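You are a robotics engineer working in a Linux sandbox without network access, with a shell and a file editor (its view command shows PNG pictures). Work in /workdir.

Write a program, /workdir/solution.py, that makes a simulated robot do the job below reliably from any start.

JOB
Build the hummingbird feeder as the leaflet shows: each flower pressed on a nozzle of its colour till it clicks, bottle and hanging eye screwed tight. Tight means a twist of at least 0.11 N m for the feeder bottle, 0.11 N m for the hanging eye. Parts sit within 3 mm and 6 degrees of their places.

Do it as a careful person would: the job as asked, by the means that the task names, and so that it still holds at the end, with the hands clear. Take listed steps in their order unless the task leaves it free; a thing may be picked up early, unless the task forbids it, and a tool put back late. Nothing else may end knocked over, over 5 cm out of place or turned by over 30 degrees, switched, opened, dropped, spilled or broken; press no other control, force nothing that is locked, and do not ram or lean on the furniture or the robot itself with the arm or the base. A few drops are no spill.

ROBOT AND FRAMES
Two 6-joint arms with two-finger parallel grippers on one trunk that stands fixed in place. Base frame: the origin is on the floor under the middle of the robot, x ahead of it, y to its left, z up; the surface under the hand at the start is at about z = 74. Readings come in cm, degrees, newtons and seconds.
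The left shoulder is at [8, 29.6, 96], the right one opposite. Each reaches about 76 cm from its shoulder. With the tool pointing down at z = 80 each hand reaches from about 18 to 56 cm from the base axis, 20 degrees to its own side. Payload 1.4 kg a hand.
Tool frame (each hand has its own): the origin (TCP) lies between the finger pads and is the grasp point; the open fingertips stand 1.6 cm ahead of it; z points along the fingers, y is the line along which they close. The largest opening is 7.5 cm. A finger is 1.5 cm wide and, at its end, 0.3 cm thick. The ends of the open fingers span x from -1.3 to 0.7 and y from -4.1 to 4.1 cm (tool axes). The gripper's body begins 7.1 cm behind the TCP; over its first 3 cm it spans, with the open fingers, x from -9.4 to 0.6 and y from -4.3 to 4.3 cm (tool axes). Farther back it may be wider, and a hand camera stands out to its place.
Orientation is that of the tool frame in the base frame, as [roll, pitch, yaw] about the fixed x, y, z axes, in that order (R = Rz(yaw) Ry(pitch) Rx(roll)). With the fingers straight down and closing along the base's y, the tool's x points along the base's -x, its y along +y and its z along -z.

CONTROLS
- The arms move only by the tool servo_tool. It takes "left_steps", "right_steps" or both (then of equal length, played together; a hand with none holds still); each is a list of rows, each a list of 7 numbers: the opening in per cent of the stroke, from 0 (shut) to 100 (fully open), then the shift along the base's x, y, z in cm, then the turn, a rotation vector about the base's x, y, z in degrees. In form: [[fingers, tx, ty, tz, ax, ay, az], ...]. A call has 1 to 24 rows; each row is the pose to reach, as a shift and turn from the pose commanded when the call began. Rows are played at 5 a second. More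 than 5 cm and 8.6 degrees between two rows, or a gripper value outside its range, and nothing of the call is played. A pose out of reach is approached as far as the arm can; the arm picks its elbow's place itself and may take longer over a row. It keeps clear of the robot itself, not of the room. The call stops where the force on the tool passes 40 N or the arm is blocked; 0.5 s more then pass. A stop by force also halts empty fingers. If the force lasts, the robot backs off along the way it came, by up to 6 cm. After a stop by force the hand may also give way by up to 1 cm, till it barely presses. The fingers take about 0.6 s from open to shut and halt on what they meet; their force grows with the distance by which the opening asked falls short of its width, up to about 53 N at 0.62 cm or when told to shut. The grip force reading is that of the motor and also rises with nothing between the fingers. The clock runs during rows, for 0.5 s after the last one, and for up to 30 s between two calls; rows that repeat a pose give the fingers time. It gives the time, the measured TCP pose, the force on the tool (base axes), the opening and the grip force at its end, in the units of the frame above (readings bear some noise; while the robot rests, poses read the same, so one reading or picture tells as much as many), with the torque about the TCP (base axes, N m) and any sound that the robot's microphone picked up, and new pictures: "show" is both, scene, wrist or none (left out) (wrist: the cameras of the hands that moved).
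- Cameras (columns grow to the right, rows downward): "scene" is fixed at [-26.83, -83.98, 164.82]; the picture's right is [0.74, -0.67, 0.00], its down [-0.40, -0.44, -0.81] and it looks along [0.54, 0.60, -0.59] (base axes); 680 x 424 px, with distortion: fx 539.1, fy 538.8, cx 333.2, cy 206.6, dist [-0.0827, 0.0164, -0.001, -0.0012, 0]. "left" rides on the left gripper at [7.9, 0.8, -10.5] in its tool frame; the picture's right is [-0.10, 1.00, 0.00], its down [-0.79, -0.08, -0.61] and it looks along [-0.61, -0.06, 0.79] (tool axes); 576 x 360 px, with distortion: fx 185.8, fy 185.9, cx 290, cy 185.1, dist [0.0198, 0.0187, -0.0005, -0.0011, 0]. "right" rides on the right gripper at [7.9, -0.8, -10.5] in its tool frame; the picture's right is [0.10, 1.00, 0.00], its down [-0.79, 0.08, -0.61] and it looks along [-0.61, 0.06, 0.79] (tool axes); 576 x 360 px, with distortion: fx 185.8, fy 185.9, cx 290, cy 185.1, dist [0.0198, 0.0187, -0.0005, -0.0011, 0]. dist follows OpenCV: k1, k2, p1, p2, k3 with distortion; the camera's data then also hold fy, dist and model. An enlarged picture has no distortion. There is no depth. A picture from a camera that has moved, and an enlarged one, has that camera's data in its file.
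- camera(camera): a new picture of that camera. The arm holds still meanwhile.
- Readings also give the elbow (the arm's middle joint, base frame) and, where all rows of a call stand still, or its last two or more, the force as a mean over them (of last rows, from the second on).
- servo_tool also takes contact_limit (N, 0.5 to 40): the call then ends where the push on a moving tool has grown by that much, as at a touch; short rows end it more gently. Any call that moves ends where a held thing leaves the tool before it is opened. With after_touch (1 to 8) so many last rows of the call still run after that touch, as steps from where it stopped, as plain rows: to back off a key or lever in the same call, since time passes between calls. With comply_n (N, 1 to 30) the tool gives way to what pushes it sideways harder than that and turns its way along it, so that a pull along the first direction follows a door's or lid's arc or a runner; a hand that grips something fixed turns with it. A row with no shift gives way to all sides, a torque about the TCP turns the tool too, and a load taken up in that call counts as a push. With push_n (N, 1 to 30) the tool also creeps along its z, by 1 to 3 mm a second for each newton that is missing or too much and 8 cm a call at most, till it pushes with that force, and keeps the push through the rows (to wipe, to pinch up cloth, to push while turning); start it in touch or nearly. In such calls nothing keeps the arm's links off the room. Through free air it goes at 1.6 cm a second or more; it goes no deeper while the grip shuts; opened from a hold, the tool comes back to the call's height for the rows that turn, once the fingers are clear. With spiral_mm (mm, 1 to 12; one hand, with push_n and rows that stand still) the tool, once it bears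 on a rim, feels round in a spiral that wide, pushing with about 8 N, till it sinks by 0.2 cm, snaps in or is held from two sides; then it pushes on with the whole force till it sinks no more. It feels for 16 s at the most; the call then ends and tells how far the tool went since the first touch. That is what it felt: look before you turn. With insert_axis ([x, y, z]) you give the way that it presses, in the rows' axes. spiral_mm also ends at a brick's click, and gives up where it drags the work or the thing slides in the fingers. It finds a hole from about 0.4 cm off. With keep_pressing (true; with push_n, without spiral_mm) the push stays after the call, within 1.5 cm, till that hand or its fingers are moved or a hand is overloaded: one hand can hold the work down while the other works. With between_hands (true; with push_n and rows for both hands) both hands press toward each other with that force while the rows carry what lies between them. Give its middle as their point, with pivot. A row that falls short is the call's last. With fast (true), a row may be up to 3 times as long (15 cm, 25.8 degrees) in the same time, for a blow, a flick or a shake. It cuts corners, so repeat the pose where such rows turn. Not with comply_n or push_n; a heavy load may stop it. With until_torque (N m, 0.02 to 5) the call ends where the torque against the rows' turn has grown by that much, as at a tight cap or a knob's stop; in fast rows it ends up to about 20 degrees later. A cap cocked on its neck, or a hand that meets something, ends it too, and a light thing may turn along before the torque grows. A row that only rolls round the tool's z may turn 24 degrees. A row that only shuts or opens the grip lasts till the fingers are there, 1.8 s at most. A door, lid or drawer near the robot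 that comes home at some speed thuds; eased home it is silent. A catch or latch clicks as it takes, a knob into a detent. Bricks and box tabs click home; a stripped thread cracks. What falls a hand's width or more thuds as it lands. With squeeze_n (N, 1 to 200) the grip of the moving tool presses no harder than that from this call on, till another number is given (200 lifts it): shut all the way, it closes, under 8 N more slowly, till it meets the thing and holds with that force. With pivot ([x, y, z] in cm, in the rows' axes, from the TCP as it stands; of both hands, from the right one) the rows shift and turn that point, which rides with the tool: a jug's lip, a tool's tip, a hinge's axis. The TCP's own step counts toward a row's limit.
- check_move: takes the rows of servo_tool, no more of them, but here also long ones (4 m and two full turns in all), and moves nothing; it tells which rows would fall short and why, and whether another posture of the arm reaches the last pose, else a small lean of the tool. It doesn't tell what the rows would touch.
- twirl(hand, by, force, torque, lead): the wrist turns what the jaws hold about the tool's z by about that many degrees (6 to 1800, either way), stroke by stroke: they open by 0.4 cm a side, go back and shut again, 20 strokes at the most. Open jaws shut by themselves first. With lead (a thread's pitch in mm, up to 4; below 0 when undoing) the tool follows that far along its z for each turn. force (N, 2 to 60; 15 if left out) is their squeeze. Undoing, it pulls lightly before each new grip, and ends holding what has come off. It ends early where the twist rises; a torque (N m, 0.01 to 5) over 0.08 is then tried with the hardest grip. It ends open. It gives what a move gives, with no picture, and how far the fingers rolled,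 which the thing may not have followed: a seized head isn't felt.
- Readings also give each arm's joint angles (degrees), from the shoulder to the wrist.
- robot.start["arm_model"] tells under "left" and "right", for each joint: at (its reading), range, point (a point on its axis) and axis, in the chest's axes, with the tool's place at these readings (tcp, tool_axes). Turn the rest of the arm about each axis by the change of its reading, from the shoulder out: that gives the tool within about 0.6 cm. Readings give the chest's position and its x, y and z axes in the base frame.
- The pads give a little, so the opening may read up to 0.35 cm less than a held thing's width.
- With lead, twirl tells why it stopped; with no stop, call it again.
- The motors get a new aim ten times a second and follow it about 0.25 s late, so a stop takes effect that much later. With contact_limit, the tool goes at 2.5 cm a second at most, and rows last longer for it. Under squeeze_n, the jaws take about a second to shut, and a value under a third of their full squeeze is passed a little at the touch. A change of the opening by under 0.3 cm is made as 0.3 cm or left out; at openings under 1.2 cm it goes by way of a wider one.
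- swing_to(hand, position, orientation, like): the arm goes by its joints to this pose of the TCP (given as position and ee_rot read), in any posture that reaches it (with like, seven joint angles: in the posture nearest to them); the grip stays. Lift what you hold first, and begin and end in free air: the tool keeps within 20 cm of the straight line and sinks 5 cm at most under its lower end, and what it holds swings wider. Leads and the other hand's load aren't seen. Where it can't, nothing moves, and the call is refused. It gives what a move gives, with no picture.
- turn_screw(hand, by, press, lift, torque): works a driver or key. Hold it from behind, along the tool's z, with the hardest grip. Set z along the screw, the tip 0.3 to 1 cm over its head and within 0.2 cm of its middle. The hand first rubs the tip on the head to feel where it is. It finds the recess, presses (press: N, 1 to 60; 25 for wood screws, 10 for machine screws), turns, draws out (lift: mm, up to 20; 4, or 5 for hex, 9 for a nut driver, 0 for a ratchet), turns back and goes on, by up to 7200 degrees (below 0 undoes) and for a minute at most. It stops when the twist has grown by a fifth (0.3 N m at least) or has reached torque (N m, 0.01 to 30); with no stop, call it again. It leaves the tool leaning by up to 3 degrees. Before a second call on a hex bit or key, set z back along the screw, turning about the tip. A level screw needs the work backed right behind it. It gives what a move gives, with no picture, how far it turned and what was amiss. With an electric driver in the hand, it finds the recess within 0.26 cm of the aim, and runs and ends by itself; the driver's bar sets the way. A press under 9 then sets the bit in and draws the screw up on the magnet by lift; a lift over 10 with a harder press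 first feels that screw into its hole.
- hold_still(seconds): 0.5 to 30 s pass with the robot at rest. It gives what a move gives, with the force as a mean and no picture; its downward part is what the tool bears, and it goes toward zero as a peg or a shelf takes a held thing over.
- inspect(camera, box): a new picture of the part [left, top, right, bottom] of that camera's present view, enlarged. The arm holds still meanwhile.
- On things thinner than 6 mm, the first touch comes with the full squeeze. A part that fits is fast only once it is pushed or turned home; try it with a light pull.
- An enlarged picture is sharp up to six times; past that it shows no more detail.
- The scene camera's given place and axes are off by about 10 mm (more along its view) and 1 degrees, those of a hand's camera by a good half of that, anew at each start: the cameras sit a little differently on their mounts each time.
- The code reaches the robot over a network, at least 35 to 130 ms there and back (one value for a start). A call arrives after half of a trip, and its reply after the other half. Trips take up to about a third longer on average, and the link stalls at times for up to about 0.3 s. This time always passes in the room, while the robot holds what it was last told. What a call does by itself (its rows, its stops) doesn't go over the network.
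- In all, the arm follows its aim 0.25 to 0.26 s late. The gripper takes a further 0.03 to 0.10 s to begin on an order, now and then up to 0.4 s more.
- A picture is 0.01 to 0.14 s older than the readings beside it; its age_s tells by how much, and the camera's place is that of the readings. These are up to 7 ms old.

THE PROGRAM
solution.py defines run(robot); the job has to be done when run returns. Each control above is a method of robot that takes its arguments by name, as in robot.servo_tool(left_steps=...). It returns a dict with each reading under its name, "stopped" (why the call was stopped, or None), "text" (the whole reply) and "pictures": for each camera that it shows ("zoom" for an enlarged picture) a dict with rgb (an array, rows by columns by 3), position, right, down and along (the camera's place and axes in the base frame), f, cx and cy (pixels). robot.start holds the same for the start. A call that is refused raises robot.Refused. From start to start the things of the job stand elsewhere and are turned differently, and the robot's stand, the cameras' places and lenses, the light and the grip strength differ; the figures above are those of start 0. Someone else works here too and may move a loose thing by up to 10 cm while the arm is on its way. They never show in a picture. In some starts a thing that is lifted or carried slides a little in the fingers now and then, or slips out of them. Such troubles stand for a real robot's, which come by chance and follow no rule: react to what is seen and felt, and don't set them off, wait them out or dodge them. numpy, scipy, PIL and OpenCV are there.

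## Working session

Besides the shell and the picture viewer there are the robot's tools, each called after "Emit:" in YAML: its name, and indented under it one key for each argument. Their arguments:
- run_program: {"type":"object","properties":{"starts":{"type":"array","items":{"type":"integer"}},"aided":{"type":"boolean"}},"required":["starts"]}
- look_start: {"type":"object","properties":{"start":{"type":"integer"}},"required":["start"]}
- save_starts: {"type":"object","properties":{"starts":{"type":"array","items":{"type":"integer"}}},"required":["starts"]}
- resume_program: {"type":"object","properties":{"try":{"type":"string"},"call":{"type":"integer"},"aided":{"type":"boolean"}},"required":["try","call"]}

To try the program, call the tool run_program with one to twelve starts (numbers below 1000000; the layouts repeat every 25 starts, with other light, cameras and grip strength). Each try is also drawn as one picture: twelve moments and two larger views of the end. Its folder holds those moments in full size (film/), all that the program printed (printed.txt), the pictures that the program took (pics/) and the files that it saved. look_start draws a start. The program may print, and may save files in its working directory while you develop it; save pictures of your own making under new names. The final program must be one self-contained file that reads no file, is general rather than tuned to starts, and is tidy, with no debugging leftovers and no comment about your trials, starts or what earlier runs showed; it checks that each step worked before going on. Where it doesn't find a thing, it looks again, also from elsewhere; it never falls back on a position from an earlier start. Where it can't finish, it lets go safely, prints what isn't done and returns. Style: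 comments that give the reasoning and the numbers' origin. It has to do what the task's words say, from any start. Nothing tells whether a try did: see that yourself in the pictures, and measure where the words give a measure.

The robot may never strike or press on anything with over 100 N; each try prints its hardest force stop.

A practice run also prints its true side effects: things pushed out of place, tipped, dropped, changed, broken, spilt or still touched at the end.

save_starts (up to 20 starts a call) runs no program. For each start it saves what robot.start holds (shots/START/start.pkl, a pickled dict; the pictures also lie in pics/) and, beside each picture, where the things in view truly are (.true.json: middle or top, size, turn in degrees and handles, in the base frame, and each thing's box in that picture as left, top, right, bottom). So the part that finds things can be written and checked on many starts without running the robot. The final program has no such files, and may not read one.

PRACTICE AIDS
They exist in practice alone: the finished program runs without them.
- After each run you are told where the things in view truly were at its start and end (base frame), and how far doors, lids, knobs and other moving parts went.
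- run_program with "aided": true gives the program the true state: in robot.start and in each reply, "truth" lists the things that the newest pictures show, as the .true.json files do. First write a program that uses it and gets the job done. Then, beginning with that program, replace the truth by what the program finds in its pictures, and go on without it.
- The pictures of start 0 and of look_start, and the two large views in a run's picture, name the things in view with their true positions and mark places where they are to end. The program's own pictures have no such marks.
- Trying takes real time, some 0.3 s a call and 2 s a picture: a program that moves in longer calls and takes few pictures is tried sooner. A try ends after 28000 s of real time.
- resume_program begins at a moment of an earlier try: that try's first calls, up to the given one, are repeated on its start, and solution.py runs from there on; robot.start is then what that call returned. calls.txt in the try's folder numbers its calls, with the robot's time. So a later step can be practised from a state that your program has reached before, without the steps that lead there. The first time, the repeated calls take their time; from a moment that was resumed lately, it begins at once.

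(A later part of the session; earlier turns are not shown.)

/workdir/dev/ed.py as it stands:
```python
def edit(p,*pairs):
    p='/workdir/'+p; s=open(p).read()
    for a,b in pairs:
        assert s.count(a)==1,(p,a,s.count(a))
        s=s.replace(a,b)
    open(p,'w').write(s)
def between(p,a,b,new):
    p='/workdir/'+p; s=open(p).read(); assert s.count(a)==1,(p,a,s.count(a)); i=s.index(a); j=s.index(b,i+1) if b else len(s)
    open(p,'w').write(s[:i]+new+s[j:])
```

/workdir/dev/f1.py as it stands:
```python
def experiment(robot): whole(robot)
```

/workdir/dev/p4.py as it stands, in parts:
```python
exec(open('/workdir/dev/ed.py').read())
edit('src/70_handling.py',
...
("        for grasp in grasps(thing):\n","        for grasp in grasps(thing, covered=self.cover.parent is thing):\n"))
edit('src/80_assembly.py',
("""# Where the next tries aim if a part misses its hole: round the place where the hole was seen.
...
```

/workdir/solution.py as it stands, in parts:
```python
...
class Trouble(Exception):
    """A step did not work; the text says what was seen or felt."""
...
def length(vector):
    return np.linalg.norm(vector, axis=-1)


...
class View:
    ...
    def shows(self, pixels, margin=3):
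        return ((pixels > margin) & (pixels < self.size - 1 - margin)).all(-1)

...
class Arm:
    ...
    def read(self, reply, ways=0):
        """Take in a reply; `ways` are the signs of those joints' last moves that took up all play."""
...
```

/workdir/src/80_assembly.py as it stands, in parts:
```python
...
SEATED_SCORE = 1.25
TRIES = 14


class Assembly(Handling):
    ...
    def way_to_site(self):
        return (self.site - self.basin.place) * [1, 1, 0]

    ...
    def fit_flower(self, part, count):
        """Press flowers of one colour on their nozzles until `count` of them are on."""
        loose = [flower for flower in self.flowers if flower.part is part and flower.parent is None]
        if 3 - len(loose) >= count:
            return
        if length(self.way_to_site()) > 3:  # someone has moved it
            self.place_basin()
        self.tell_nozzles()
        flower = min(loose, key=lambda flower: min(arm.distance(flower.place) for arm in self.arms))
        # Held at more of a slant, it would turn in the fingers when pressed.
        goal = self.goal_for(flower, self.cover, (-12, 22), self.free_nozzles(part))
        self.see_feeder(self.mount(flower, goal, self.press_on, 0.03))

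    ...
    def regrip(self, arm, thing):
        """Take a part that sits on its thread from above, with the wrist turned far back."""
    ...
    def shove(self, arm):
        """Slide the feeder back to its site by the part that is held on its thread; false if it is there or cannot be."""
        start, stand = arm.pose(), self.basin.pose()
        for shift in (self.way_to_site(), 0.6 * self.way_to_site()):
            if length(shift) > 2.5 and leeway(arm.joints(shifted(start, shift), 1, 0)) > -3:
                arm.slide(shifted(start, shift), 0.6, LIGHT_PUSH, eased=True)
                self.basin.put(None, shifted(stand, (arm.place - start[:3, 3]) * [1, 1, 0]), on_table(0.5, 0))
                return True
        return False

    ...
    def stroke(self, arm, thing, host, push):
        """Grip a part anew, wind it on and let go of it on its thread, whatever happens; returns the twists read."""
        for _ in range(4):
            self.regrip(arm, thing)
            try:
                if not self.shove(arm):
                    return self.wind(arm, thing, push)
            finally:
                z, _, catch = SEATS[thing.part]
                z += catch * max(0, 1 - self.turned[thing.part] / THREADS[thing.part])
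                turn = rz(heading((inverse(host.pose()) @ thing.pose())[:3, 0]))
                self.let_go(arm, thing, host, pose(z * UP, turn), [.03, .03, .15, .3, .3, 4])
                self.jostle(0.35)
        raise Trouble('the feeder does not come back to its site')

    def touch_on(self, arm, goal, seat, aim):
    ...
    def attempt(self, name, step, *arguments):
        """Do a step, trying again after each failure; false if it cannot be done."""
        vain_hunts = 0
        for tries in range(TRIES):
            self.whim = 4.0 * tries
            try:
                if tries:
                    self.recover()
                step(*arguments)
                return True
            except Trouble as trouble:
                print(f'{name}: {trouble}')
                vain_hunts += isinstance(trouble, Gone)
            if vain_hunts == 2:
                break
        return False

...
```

```bash
cd /workdir; dev/rg 048_start275 662 735 170 | cut -c1-170
```

```text
   [662] r n3 at[31.33 -7.14 97.24] off[0.19 0.04 0.53] F[-0.3, -1.1, 1.7] T[0.04, 0.04, -0.05] g1.97  
  [662] stroke right hanging eye bottle  push10 [0.06, 0.06, 0.1, 0.1, 0.05] z97.24 1057/476
  [662] regrip right hanging eye
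   [663] r n3 at[31.32 -7.14 97.23] off[0.18 0.04 0.52] F[-0.3, -1.0, 0.8] T[0.07, 0.01, -0.02] g4.76  
   [664] r n11 at[31.85 -7.34 97.25] off[ 0.19 -0.08 -0.31] F[2.0, 1.0, 1.0] T[-0.01, 0.0, -0.02] g4.76 {'fast': True} 
      fit[665] right hood n99 q0.80 s0.3 d[-0.04 -0.07  0.01 -0.04  0.08 -0.  ] sd[0.38 0.38 0.13] -> [0.02 0.03 0.09]
      fit[665] right basin n89 q0.74 s0.4 d[ 0.   -0.    0.05 -0.   -0.01  0.  ] sd[0.1  0.1  0.14] -> [0.03 0.02 0.11]
      fit[665] right ant cup n89 q0.66 s0.3 d[-0.   -0.02 -0.01  0.04 -0.03  0.  ] sd[0.06 0.07 0.1 ] -> [0.02 0.03 0.08]
      fit[665] right bottle n0 q0.00 s0.0 d[0. 0. 0. 0. 0. 0.] sd[0.05 0.06 0.11] -> 0
      fit[665] right hanging eye n55 q0.74 s0.9 d[-0.04  0.01  0.08 -0.   -0.14 -1.26] sd[0.06 0.07 0.17] -> [0.02 0.06 0.11]
   [666] r n8 at[31.37 -7.48 98.27] off[ 0.07 -0.18 -0.22] F[3.4, 3.8, 2.4] T[-0.09, -0.01, 0.03] g4.76  
   [667] r n6 at[31.39 -7.39 98.13] off[ 0.09 -0.12 -0.34] F[3.9, 3.1, 2.1] T[-0.1, -0.01, -0.06] g4.76  
   [668] r n5 at[31.42 -7.37 97.98] off[-0.14  0.15 -0.19] F[2.3, 3.0, 2.5] T[-0.07, 0.01, -0.04] g4.76  
   [669] r n3 at[31.44 -7.34 97.9 ] off[-0.12  0.18 -0.27] F[-0.9, 0.2, 0.4] T[-0.01, -0.01, -0.04] g0.75 {'squeeze_n': 40} 
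  [669] close_on right hanging eye slant0 tilt0 at[32 -7 98] gap 0.75
   [670] r n17 at[32.06 -2.73 98.21] off[ 0.03 -1.9   1.24] F[-3.2, -7.4, 0.5] T[-0.23, 0.03, 0.06] g0.75  
  [670] shove right True way[0.38 1.67 0.  ]
   [671] r n2 at[32.04 -2.9  98.2 ] off[-0.05  0.23  0.64] F[-2.6, -1.9, 0.8] T[0.13, 0.02, 0.02] g0.75  
   [672] r n3 at[32.02 -2.89 97.95] off[-0.08  0.24  0.37] F[-4.0, -5.0, -1.0] T[0.08, -0.08, 0.08] g1.97  
  [672] regrip right hanging eye
   [673] r n3 at[32.02 -2.9  97.94] off[-0.08  0.24  0.35] F[-3.1, -3.2, -1.2] T[0.04, -0.02, -0.01] g4.76  
   [674] r n2 at[32.07 -2.82 97.89] off[-0.03  0.23 -0.37] F[5.2, 7.8, 4.1] T[-0.11, -0.01, -0.05] g4.76 {'fast': True} 
      fit[675] right hood n118 q0.86 s2.7 d[-0.03 -1.69  0.02  0.08  0.18  0.01] sd[0.64 0.64 0.13] -> [0.02 0.02 0.09]
      fit[675] right basin n68 q0.88 s0.9 d[-0.04  0.08 -0.01  0.17  0.09 -0.01] sd[0.1  0.1  0.14] -> [0.03 0.02 0.12]
      fit[675] right ant cup n98 q0.67 s0.7 d[ 0.02  0.03  0.05 -0.05  0.08  0.01] sd[0.07 0.07 0.1 ] -> [0.02 0.02 0.07]
      fit[675] right bottle n0 q0.00 s0.0 d[0. 0. 0. 0. 0. 0.] sd[0.05 0.06 0.11] -> 0
      fit[675] right hanging eye n61 q0.75 s1.3 d[-0.05  0.03  0.14 -0.03  0.05 -1.28] sd[0.06 0.07 0.17] -> [0.03 0.05 0.11]
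   [676] r n5 at[ 31.91  -2.88 101.24] off[-0.14 -0.01 -0.92] F[0.2, 1.2, -1.1] T[-0.05, -0.05, -0.02] g4.76  
   [677] r n2 at[ 31.99  -4.44 100.8 ] off[ 0.04  0.33 -0.28] F[2.8, 3.8, 2.8] T[-0.01, -0.05, -0.06] g4.39  
      fit[678] right hanging eye n118 q0.81 s1.8 d[-0.17  0.02 -0.08  0.31  0.02  0.08] sd[0.11 0.11 0.14] -> [0.02 0.05 0.09]
   [679] r n7 at[ 32.04  -4.41 100.55] off[ 0.11 -0.14  0.63] F[0.0, -0.5, 2.3] T[0.01, 0.09, 0.01] g4.39  
   [680] r n8 at[31.97 -4.33 97.54] off[ 0.08 -0.03  0.35] F[0.5, 1.0, 0.8] T[-0.01, 0.03, 0.01] g4.39  
   [681] r n3 at[31.98 -4.35 97.53] off[ 0.08 -0.05  0.34] F[-2.2, -2.2, -0.1] T[0.04, 0.05, -0.02] g0.75 {'squeeze_n': 40} 
  [681] close_on right hanging eye slant0 tilt0 at[32 -4 98] gap 0.75
   [682] r n10 at[32.2  -2.52 97.74] off[ 0.   -1.52  1.12] F[-3.6, -6.7, 0.3] T[-0.17, -0.01, 0.02] g0.75  
  [682] shove right True way[0.27 1.31 0.  ]
   [683] r n2 at[32.17 -2.72 97.78] off[-0.06  0.29 -0.36] F[3.5, 4.3, 3.3] T[0.1, 0.07, 0.0] g0.75  
   [684] r n3 at[32.07 -2.86 97.75] off[-0.14  0.16 -0.4 ] F[1.8, 3.8, 0.7] T[0.02, -0.01, 0.05] g1.97  
  [684] regrip right hanging eye
   [685] r n3 at[32.07 -2.9  97.75] off[-0.14  0.12 -0.4 ] F[0.0, 0.8, -1.4] T[0.01, 0.02, 0.0] g4.76  
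   [686] r n2 at[32.14 -2.93 97.79] off[ 0.02  0.15 -0.24] F[3.5, 5.8, 2.6] T[-0.06, -0.02, -0.06] g4.76 {'fast': True} 
      fit[687] right hood n120 q0.67 s2.3 d[-0.09 -1.44  0.03 -0.04  0.06  0.01] sd[0.64 0.64 0.13] -> [0.02 0.03 0.09]
      fit[687] right basin n80 q0.88 s0.7 d[-0.05 -0.04 -0.02 -0.1   0.14 -0.01] sd[0.1  0.1  0.14] -> [0.03 0.02 0.12]
      fit[687] right ant cup n94 q0.57 s0.9 d[-0.05 -0.01  0.02  0.03 -0.17 -0.03] sd[0.07 0.07 0.1 ] -> [0.02 0.03 0.08]
      fit[687] right bottle n0 q0.00 s0.0 d[0. 0. 0. 0. 0. 0.] sd[0.05 0.06 0.11] -> 0
      fit[687] right hanging eye n62 q0.70 s0.7 d[-0.03 -0.01  0.04 -0.03  0.09  0.16] sd[0.06 0.07 0.17] -> [0.03 0.05 0.11]
   [688] r n7 at[32.27 -3.94 98.18] off[ 0.43 -0.24 -0.31] F[2.7, 2.1, 1.1] T[-0.03, -0.02, 0.03] g4.76  
   [689] r n5 at[32.04 -3.73 97.9 ] off[ 0.21 -0.06 -0.29] F[3.9, 3.8, 2.9] T[-0.09, -0.02, 0.03] g4.76  
   [690] r n3 at[32.03 -3.73 97.9 ] off[ 0.2  -0.06 -0.29] F[2.7, 2.8, 1.8] T[-0.05, 0.01, 0.03] g0.75 {'squeeze_n': 40} 
  [690] close_on right hanging eye slant-0 tilt0 at[32 -4 98] gap 0.75
   [691] r n11 at[32.19 -2.27 98.1 ] off[ 0.24 -1.47  1.18] F[-2.4, -6.2, 1.2] T[-0.11, -0.01, 0.0] g0.75  
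  [691] shove right True way[0.24 1.18 0.  ]
   [692] r n2 at[32.13 -2.48 98.18] off[-0.08  0.32 -0.34] F[4.2, 6.2, 2.6] T[0.06, 0.01, 0.0] g0.75  
   [693] r n3 at[31.98 -2.66 98.24] off[-0.22  0.14 -0.3 ] F[-1.4, -2.1, -2.1] T[0.04, -0.05, 0.05] g1.97  
  [693] regrip right hanging eye
   [694] r n3 at[32.01 -2.65 98.26] off[-0.2   0.15 -0.27] F[-0.2, 0.2, -0.8] T[-0.04, -0.02, -0.01] g4.76  
   [695] r n2 at[31.93 -2.6  98.26] off[-0.17  0.26 -0.29] F[4.5, 7.4, 3.9] T[-0.1, 0.04, -0.05] g4.76 {'fast': True} 
      fit[696] right hood n121 q0.75 s2.2 d[-0.19 -1.35  0.05  0.01  0.09  0.01] sd[0.64 0.64 0.13] -> [0.02 0.03 0.09]
      fit[696] right basin n76 q0.84 s0.5 d[ 0.01  0.05 -0.01  0.11 -0.02  0.  ] sd[0.1  0.1  0.14] -> [0.03 0.02 0.12]
      fit[696] right ant cup n94 q0.64 s0.4 d[ 0.01  0.02  0.01 -0.03  0.    0.  ] sd[0.06 0.07 0.1 ] -> [0.02 0.03 0.08]
      fit[696] right bottle n0 q0.00 s0.0 d[0. 0. 0. 0. 0. 0.] sd[0.05 0.06 0.11] -> 0
      fit[696] right hanging eye n52 q0.74 s1.0 d[-0.04  0.02  0.1  -0.03  0.06 -1.91] sd[0.06 0.07 0.17] -> [0.03 0.05 0.11]
   [697] r n7 at[32.16 -3.64 98.13] off[ 0.37 -0.18 -0.41] F[3.6, 2.4, 0.4] T[-0.01, 0.0, 0.04] g4.76  
   [698] r n5 at[32.04 -3.62 97.93] off[ 0.24 -0.17 -0.33] F[2.3, 2.8, 1.5] T[-0.02, 0.01, 0.0] g4.76  
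   [699] r n3 at[32.01 -3.61 97.92] off[ 0.22 -0.16 -0.34] F[2.2, 2.6, 0.6] T[-0.05, -0.11, 0.01] g0.75 {'squeeze_n': 40} 
  [699] close_on right hanging eye slant0 tilt0 at[32 -4 98] gap 0.75
  [699] shove right False way[0.42 2.38 0.  ]
   [700] r n4 at[31.88 -3.52 97.82] off[0.85 0.04 2.06] F[2.4, 0.8, 7.7] T[0.08, 0.15, 0.0] g0.75  
   [701] r n8 at[31.93 -3.44 97.85] off[-0.07  0.23  2.63] F[1.4, 2.4, 11.5] T[0.19, 0.01, 0.09] g0.75  
   [702] r n8 at[31.9  -3.58 97.77] off[-0.32  0.39  1.83] F[0.4, 0.6, 8.8] T[0.05, 0.0, 0.04] g0.75  
   [703] r n7 at[31.86 -3.54 97.71] off[-0.19  1.    1.91] F[2.9, 2.9, 10.0] T[0.05, -0.01, 0.09] g0.75  
   [704] r n7 at[31.63 -3.44 97.64] off[0.44 1.39 2.1 ] F[3.8, 1.5, 9.8] T[-0.02, 0.05, 0.07] g0.75  
   [705] r n2 at[31.76 -3.48 97.75] off[0.47 0.07 0.88] F[-1.5, -2.6, 0.3] T[0.0, 0.02, -0.01] g0.75  
   [706] r n3 at[31.51 -3.53 97.6 ] off[0.22 0.04 0.72] F[0.2, -0.8, 1.6] T[0.08, 0.03, -0.02] g1.97  
  [706] stroke right hanging eye bottle  push10 [0.09, 0.04, 0.09, 0.07] z97.60 1057/644
  [706] regrip right hanging eye
   [707] r n3 at[31.45 -3.56 97.49] off[0.16 0.01 0.6 ] F[0.8, 0.1, 1.0] T[0.02, 0.07, -0.03] g4.76  
   [708] r n11 at[32.8  -3.59 97.54] off[ 0.26 -0.19 -0.28] F[4.3, 5.5, 2.2] T[-0.05, 0.04, -0.08] g4.76 {'fast': True} 
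      fit[709] right hood n92 q0.88 s0.4 d[-0.07 -0.11  0.02 -0.05  0.07  0.  ] sd[0.38 0.39 0.13] -> [0.03 0.03 0.09]
      fit[709] right basin n90 q0.73 s0.5 d[ 0.03  0.03  0.03  0.08 -0.1  -0.  ] sd[0.1  0.1  0.14] -> [0.03 0.02 0.11]
      fit[709] right ant cup n92 q0.65 s0.4 d[ 0.01  0.02 -0.01 -0.08 -0.01 -0.  ] sd[0.07 0.07 0.1 ] -> [0.02 0.03 0.08]
      fit[709] right bottle n0 q0.00 s0.0 d[0. 0. 0. 0. 0. 0.] sd[0.05 0.06 0.11] -> 0
      fit[709] right hanging eye n43 q0.76 s0.9 d[-0.01  0.02  0.13 -0.05  0.07 -0.57] sd[0.06 0.07 0.17] -> [0.03 0.06 0.1 ]
   [710] r n8 at[32.04 -3.65 98.16] off[ 0.2  -0.09 -0.29] F[4.4, 3.6, 1.9] T[-0.08, 0.03, 0.03] g4.76  
   [711] r n5 at[31.99 -3.72 97.86] off[-0.18  0.1  -0.28] F[1.8, 3.6, 0.6] T[-0.05, -0.06, -0.04] g4.76  
   [712] r n3 at[32.01 -3.73 97.86] off[-0.15  0.09 -0.27] F[1.4, 2.6, 0.1] T[-0.01, -0.03, -0.04] g0.75 {'squeeze_n': 40} 
  [712] close_on right hanging eye slant0 tilt0 at[32 -4 98] gap 0.75
   [713] r n12 at[30.85 -6.05 98.01] off[0.6  1.39 0.61] F[2.5, 4.7, 4.4] T[0.09, 0.04, -0.08] g0.75  
  [713] shove right True way[-0.37 -1.21  0.  ]
   [714] r n2 at[30.94 -5.91 98.08] off[ 0.09 -0.27 -0.61] F[2.3, 1.1, -0.2] T[-0.08, -0.01, 0.01] g0.75  
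   [715] r n3 at[30.97 -5.82 98.1 ] off[ 0.11 -0.17 -0.58] F[1.7, 1.8, -0.5] T[-0.09, 0.05, -0.02] g1.97  
  [715] regrip right hanging eye
   [716] r n3 at[31.   -5.77 98.14] off[ 0.14 -0.13 -0.53] F[1.4, 2.4, -0.2] T[-0.03, -0.02, -0.03] g4.76  
   [717] r n2 at[30.85 -5.8  97.99] off[-0.12 -0.21  0.13] F[-3.7, -4.9, -3.0] T[0.05, -0.03, -0.03] g4.76 {'fast': True} 
      fit[718] right hood n98 q0.72 s2.1 d[ 0.59  1.18 -0.   -0.04  0.08 -0.  ] sd[0.64 0.64 0.13] -> [0.03 0.03 0.09]
      fit[718] right basin n93 q0.73 s0.3 d[-0.02 -0.01 -0.02 -0.03  0.06  0.  ] sd[0.1  0.1  0.14] -> [0.03 0.02 0.12]
      fit[718] right ant cup n82 q0.65 s0.8 d[ 0.01  0.06 -0.01 -0.15 -0.03  0.01] sd[0.07 0.07 0.1 ] -> [0.02 0.04 0.08]
      fit[718] right bottle n0 q0.00 s0.0 d[0. 0. 0. 0. 0. 0.] sd[0.05 0.06 0.11] -> 0
      fit[718] right hanging eye n47 q0.78 s0.6 d[-0.02  0.    0.06 -0.02  0.04  0.91] sd[0.06 0.07 0.18] -> [0.03 0.06 0.11]
   [719] r n5 at[ 30.84  -6.08 101.05] off[-0.29  0.14  0.09] F[-3.6, -3.3, -3.6] T[0.07, 0.01, -0.02] g4.76  
   [720] r n3 at[ 31.62  -4.84 100.44] off[-0.08 -0.38  0.11] F[-0.3, -2.4, -1.9] T[-0.04, 0.04, 0.0] g4.39  
      fit[721] right hanging eye n152 q0.80 s1.8 d[-0.04  0.18 -0.01  0.36  0.06 -1.3 ] sd[0.12 0.12 0.14] -> [0.03 0.04 0.09]
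   [722] r n6 at[ 31.48  -4.7  100.58] off[ 0.28 -0.05 -0.2 ] F[4.9, 6.9, 4.2] T[-0.08, 0.0, 0.04] g4.39  
   [723] r n8 at[31.47 -4.73 97.86] off[ 0.26 -0.1  -0.12] F[3.5, 3.5, 2.6] T[-0.04, 0.0, 0.0] g4.39  
   [724] r n3 at[31.47 -4.72 97.85] off[ 0.26 -0.09 -0.14] F[1.9, 3.6, 1.8] T[-0.04, -0.06, 0.01] g0.75 {'squeeze_n': 40} 
  [724] close_on right hanging eye slant-0 tilt0 at[31 -5 98] gap 0.75
   [725] r n10 at[30.8  -6.05 97.93] off[0.46 1.2  0.58] F[2.3, 4.4, 3.9] T[0.02, -0.01, -0.02] g0.75  
  [725] shove right True way[-0.21 -1.07  0.  ]
   [726] r n2 at[30.84 -5.94 98.  ] off[ 0.01 -0.35 -0.64] F[2.8, 1.7, -1.4] T[-0.05, -0.03, -0.05] g0.75  
   [727] r n3 at[30.88 -5.87 98.06] off[ 0.05 -0.28 -0.57] F[0.5, 0.2, -2.4] T[0.02, 0.0, -0.02] g1.97  
  [727] regrip right hanging eye
   [728] r n3 at[30.89 -5.87 98.06] off[ 0.06 -0.28 -0.56] F[0.0, 0.3, -1.7] T[0.05, -0.06, -0.04] g4.76  
   [729] r n2 at[30.82 -5.88 98.15] off[-0.07 -0.16  0.34] F[-2.9, -4.5, -2.2] T[0.02, -0.01, 0.08] g4.76 {'fast': True} 
      fit[730] right hood n95 q0.72 s1.5 d[ 0.37  0.89  0.01 -0.06  0.04 -0.  ] sd[0.64 0.64 0.13] -> [0.03 0.03 0.09]
      fit[730] right basin n94 q0.72 s0.7 d[-0.   -0.07  0.05 -0.14  0.02 -0.  ] sd[0.1  0.1  0.14] -> [0.03 0.03 0.12]
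      fit[730] right ant cup n87 q0.69 s0.4 d[-0.01  0.02 -0.04 -0.04 -0.05  0.  ] sd[0.07 0.07 0.1 ] -> [0.02 0.03 0.08]
      fit[730] right bottle n0 q0.00 s0.0 d[0. 0. 0. 0. 0. 0.] sd[0.05 0.06 0.11] -> 0
      fit[730] right hanging eye n43 q0.89 s0.6 d[-0.03 -0.02  0.02 -0.01  0.01 -0.78] sd[0.06 0.07 0.17] -> [0.03 0.06 0.11]
   [731] r n6 at[31.24 -5.3  97.92] off[ 0.32 -0.15 -0.46] F[1.2, 1.0, -1.2] T[-0.03, -0.02, 0.04] g4.76  
   [732] r n5 at[31.28 -5.16 97.96] off[ 0.36 -0.09 -0.16] F[3.8, 3.6, 1.8] T[-0.06, 0.01, -0.06] g4.76  
   [733] r n3 at[31.22 -5.14 97.96] off[ 0.3  -0.07 -0.16] F[2.4, 3.0, 0.8] T[-0.07, 0.03, -0.07] g0.75 {'squeeze_n': 40} 
  [733] close_on right hanging eye slant0 tilt0 at[31 -5 98] gap 0.75
  [733] shove right False way[-0.54 -1.87  0.  ]
   [734] r n5 at[31.11 -4.98 97.78] off[0.99 0.27 2.63] F[-2.9, -4.4, 6.7] T[0.32, 0.05, 0.06] g0.75  
   [735] r n8 at[31.09 -4.92 97.82] off[0.11 0.25 2.52] F[-1.9, -3.1, 7.8] T[0.19, -0.04, 0.08] g0.75  
```

View /workdir/runs/048_start275/film.png

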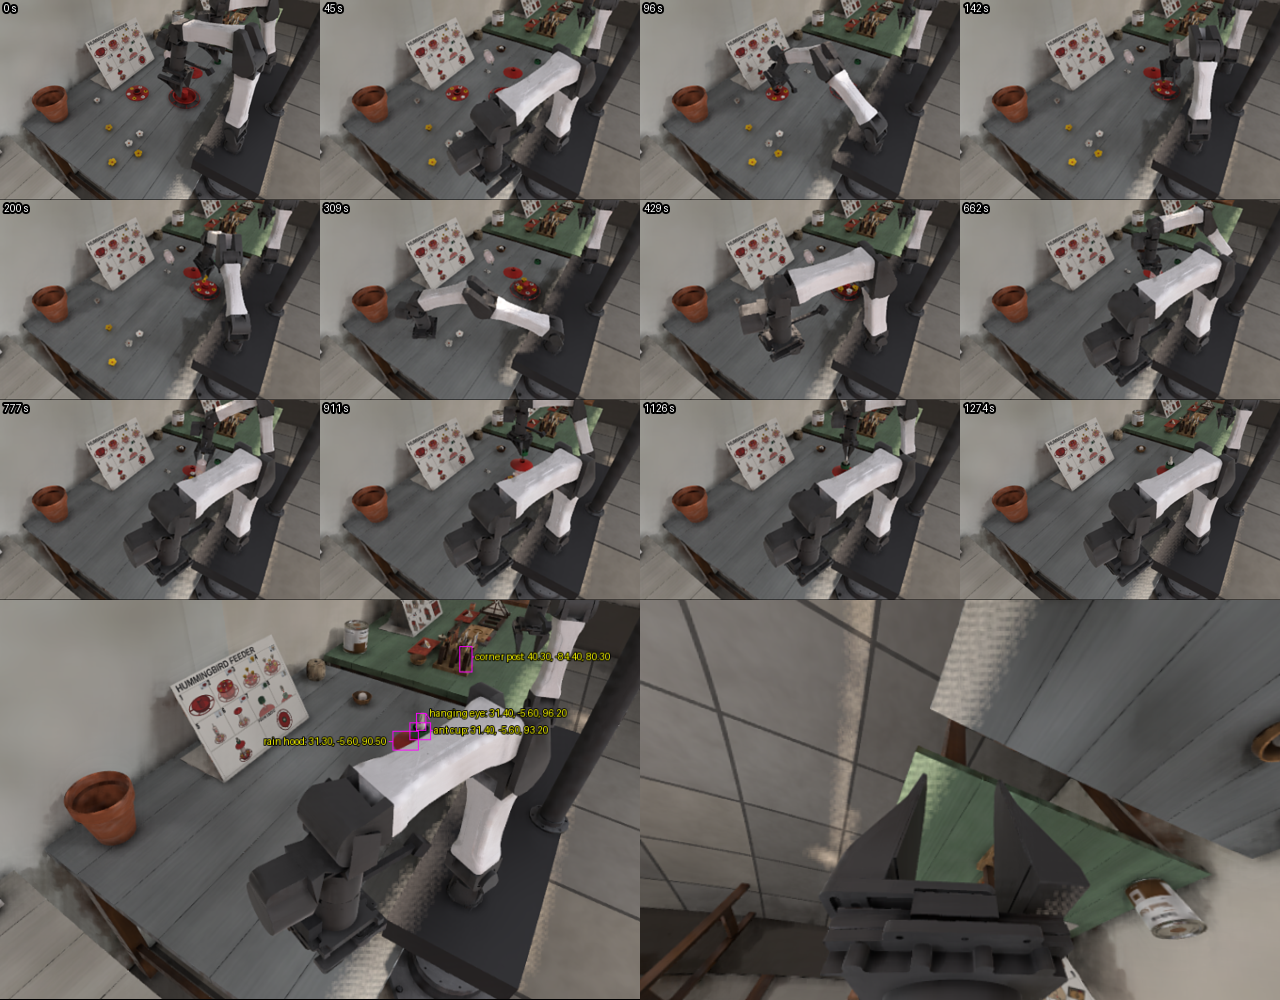

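```bash
cd /workdir; cat > dev/p5.py <<'E'
exec(open('/workdir/dev/ed.py').read())
edit('src/80_assembly.py',
("""        for _ in range(4):
            self.regrip(arm, thing)
            try:
                if not self.shove(arm):
""","""        for shoved in (False, True):
            self.regrip(arm, thing)
            try:
                if shoved or not self.shove(arm):
"""),
("""        raise Trouble('the feeder does not come back to its site')
""",""),
("if length(shift) > 2.5 and leeway","if length(shift) > DRIFT and leeway"),
("if length(self.way_to_site()) > 3:  # someone has moved it","if length(self.way_to_site()) > DRIFT:"),
("""TRIES = 14
""","""# Pressing and turning move the feeder by a cm or two. If it is further off its site, someone has moved it.
DRIFT = 3
TRIES = 14
"""),
("""            except Trouble as trouble:
                print(f'{name}: {trouble}')
""","""            except (Trouble, self.robot.Refused, np.linalg.LinAlgError) as trouble:
                print(f'{name}: {trouble}')
"""))
E
python3 dev/p5.py
cat > src/00_head.py <<'E'
"""Build the hummingbird feeder as its leaflet shows.

The order is: basin, cover, three yellow and three white flowers, bottle, rain hood, ant cup and
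hanging eye. The arms are soft, and their readings and the cameras' places are off by more than
the parts' fits allow. So the parts' outlines are fitted to the pictures, and one Kalman filter
learns from these fits both where the parts are and what is wrong with arms and cameras.

Every step is checked: a flower by its click, a stacked part by the height at which it is seen,
a screwed part by that height and by the twist that it takes. After a failure the hands let go,
all parts are found anew and the step is tried in another way.
"""

E
cat > dev/final <<'E'
#!/bin/bash
cd /workdir; cat src/*.py > solution.py; python3 -c "import ast;ast.parse(open('solution.py').read())"; wc -l solution.py
E
chmod +x dev/final; dev/mk f1.py; awk 'length>130{print FILENAME": "FNR": "length}' src/*.py
```

```text
src/35_search.py: 74: 131
src/70_handling.py: 337: 132
src/70_handling.py: 341: 132
src/80_assembly.py: 173: 132
src/80_assembly.py: 389: 134
src/80_assembly.py: 390: 137
```

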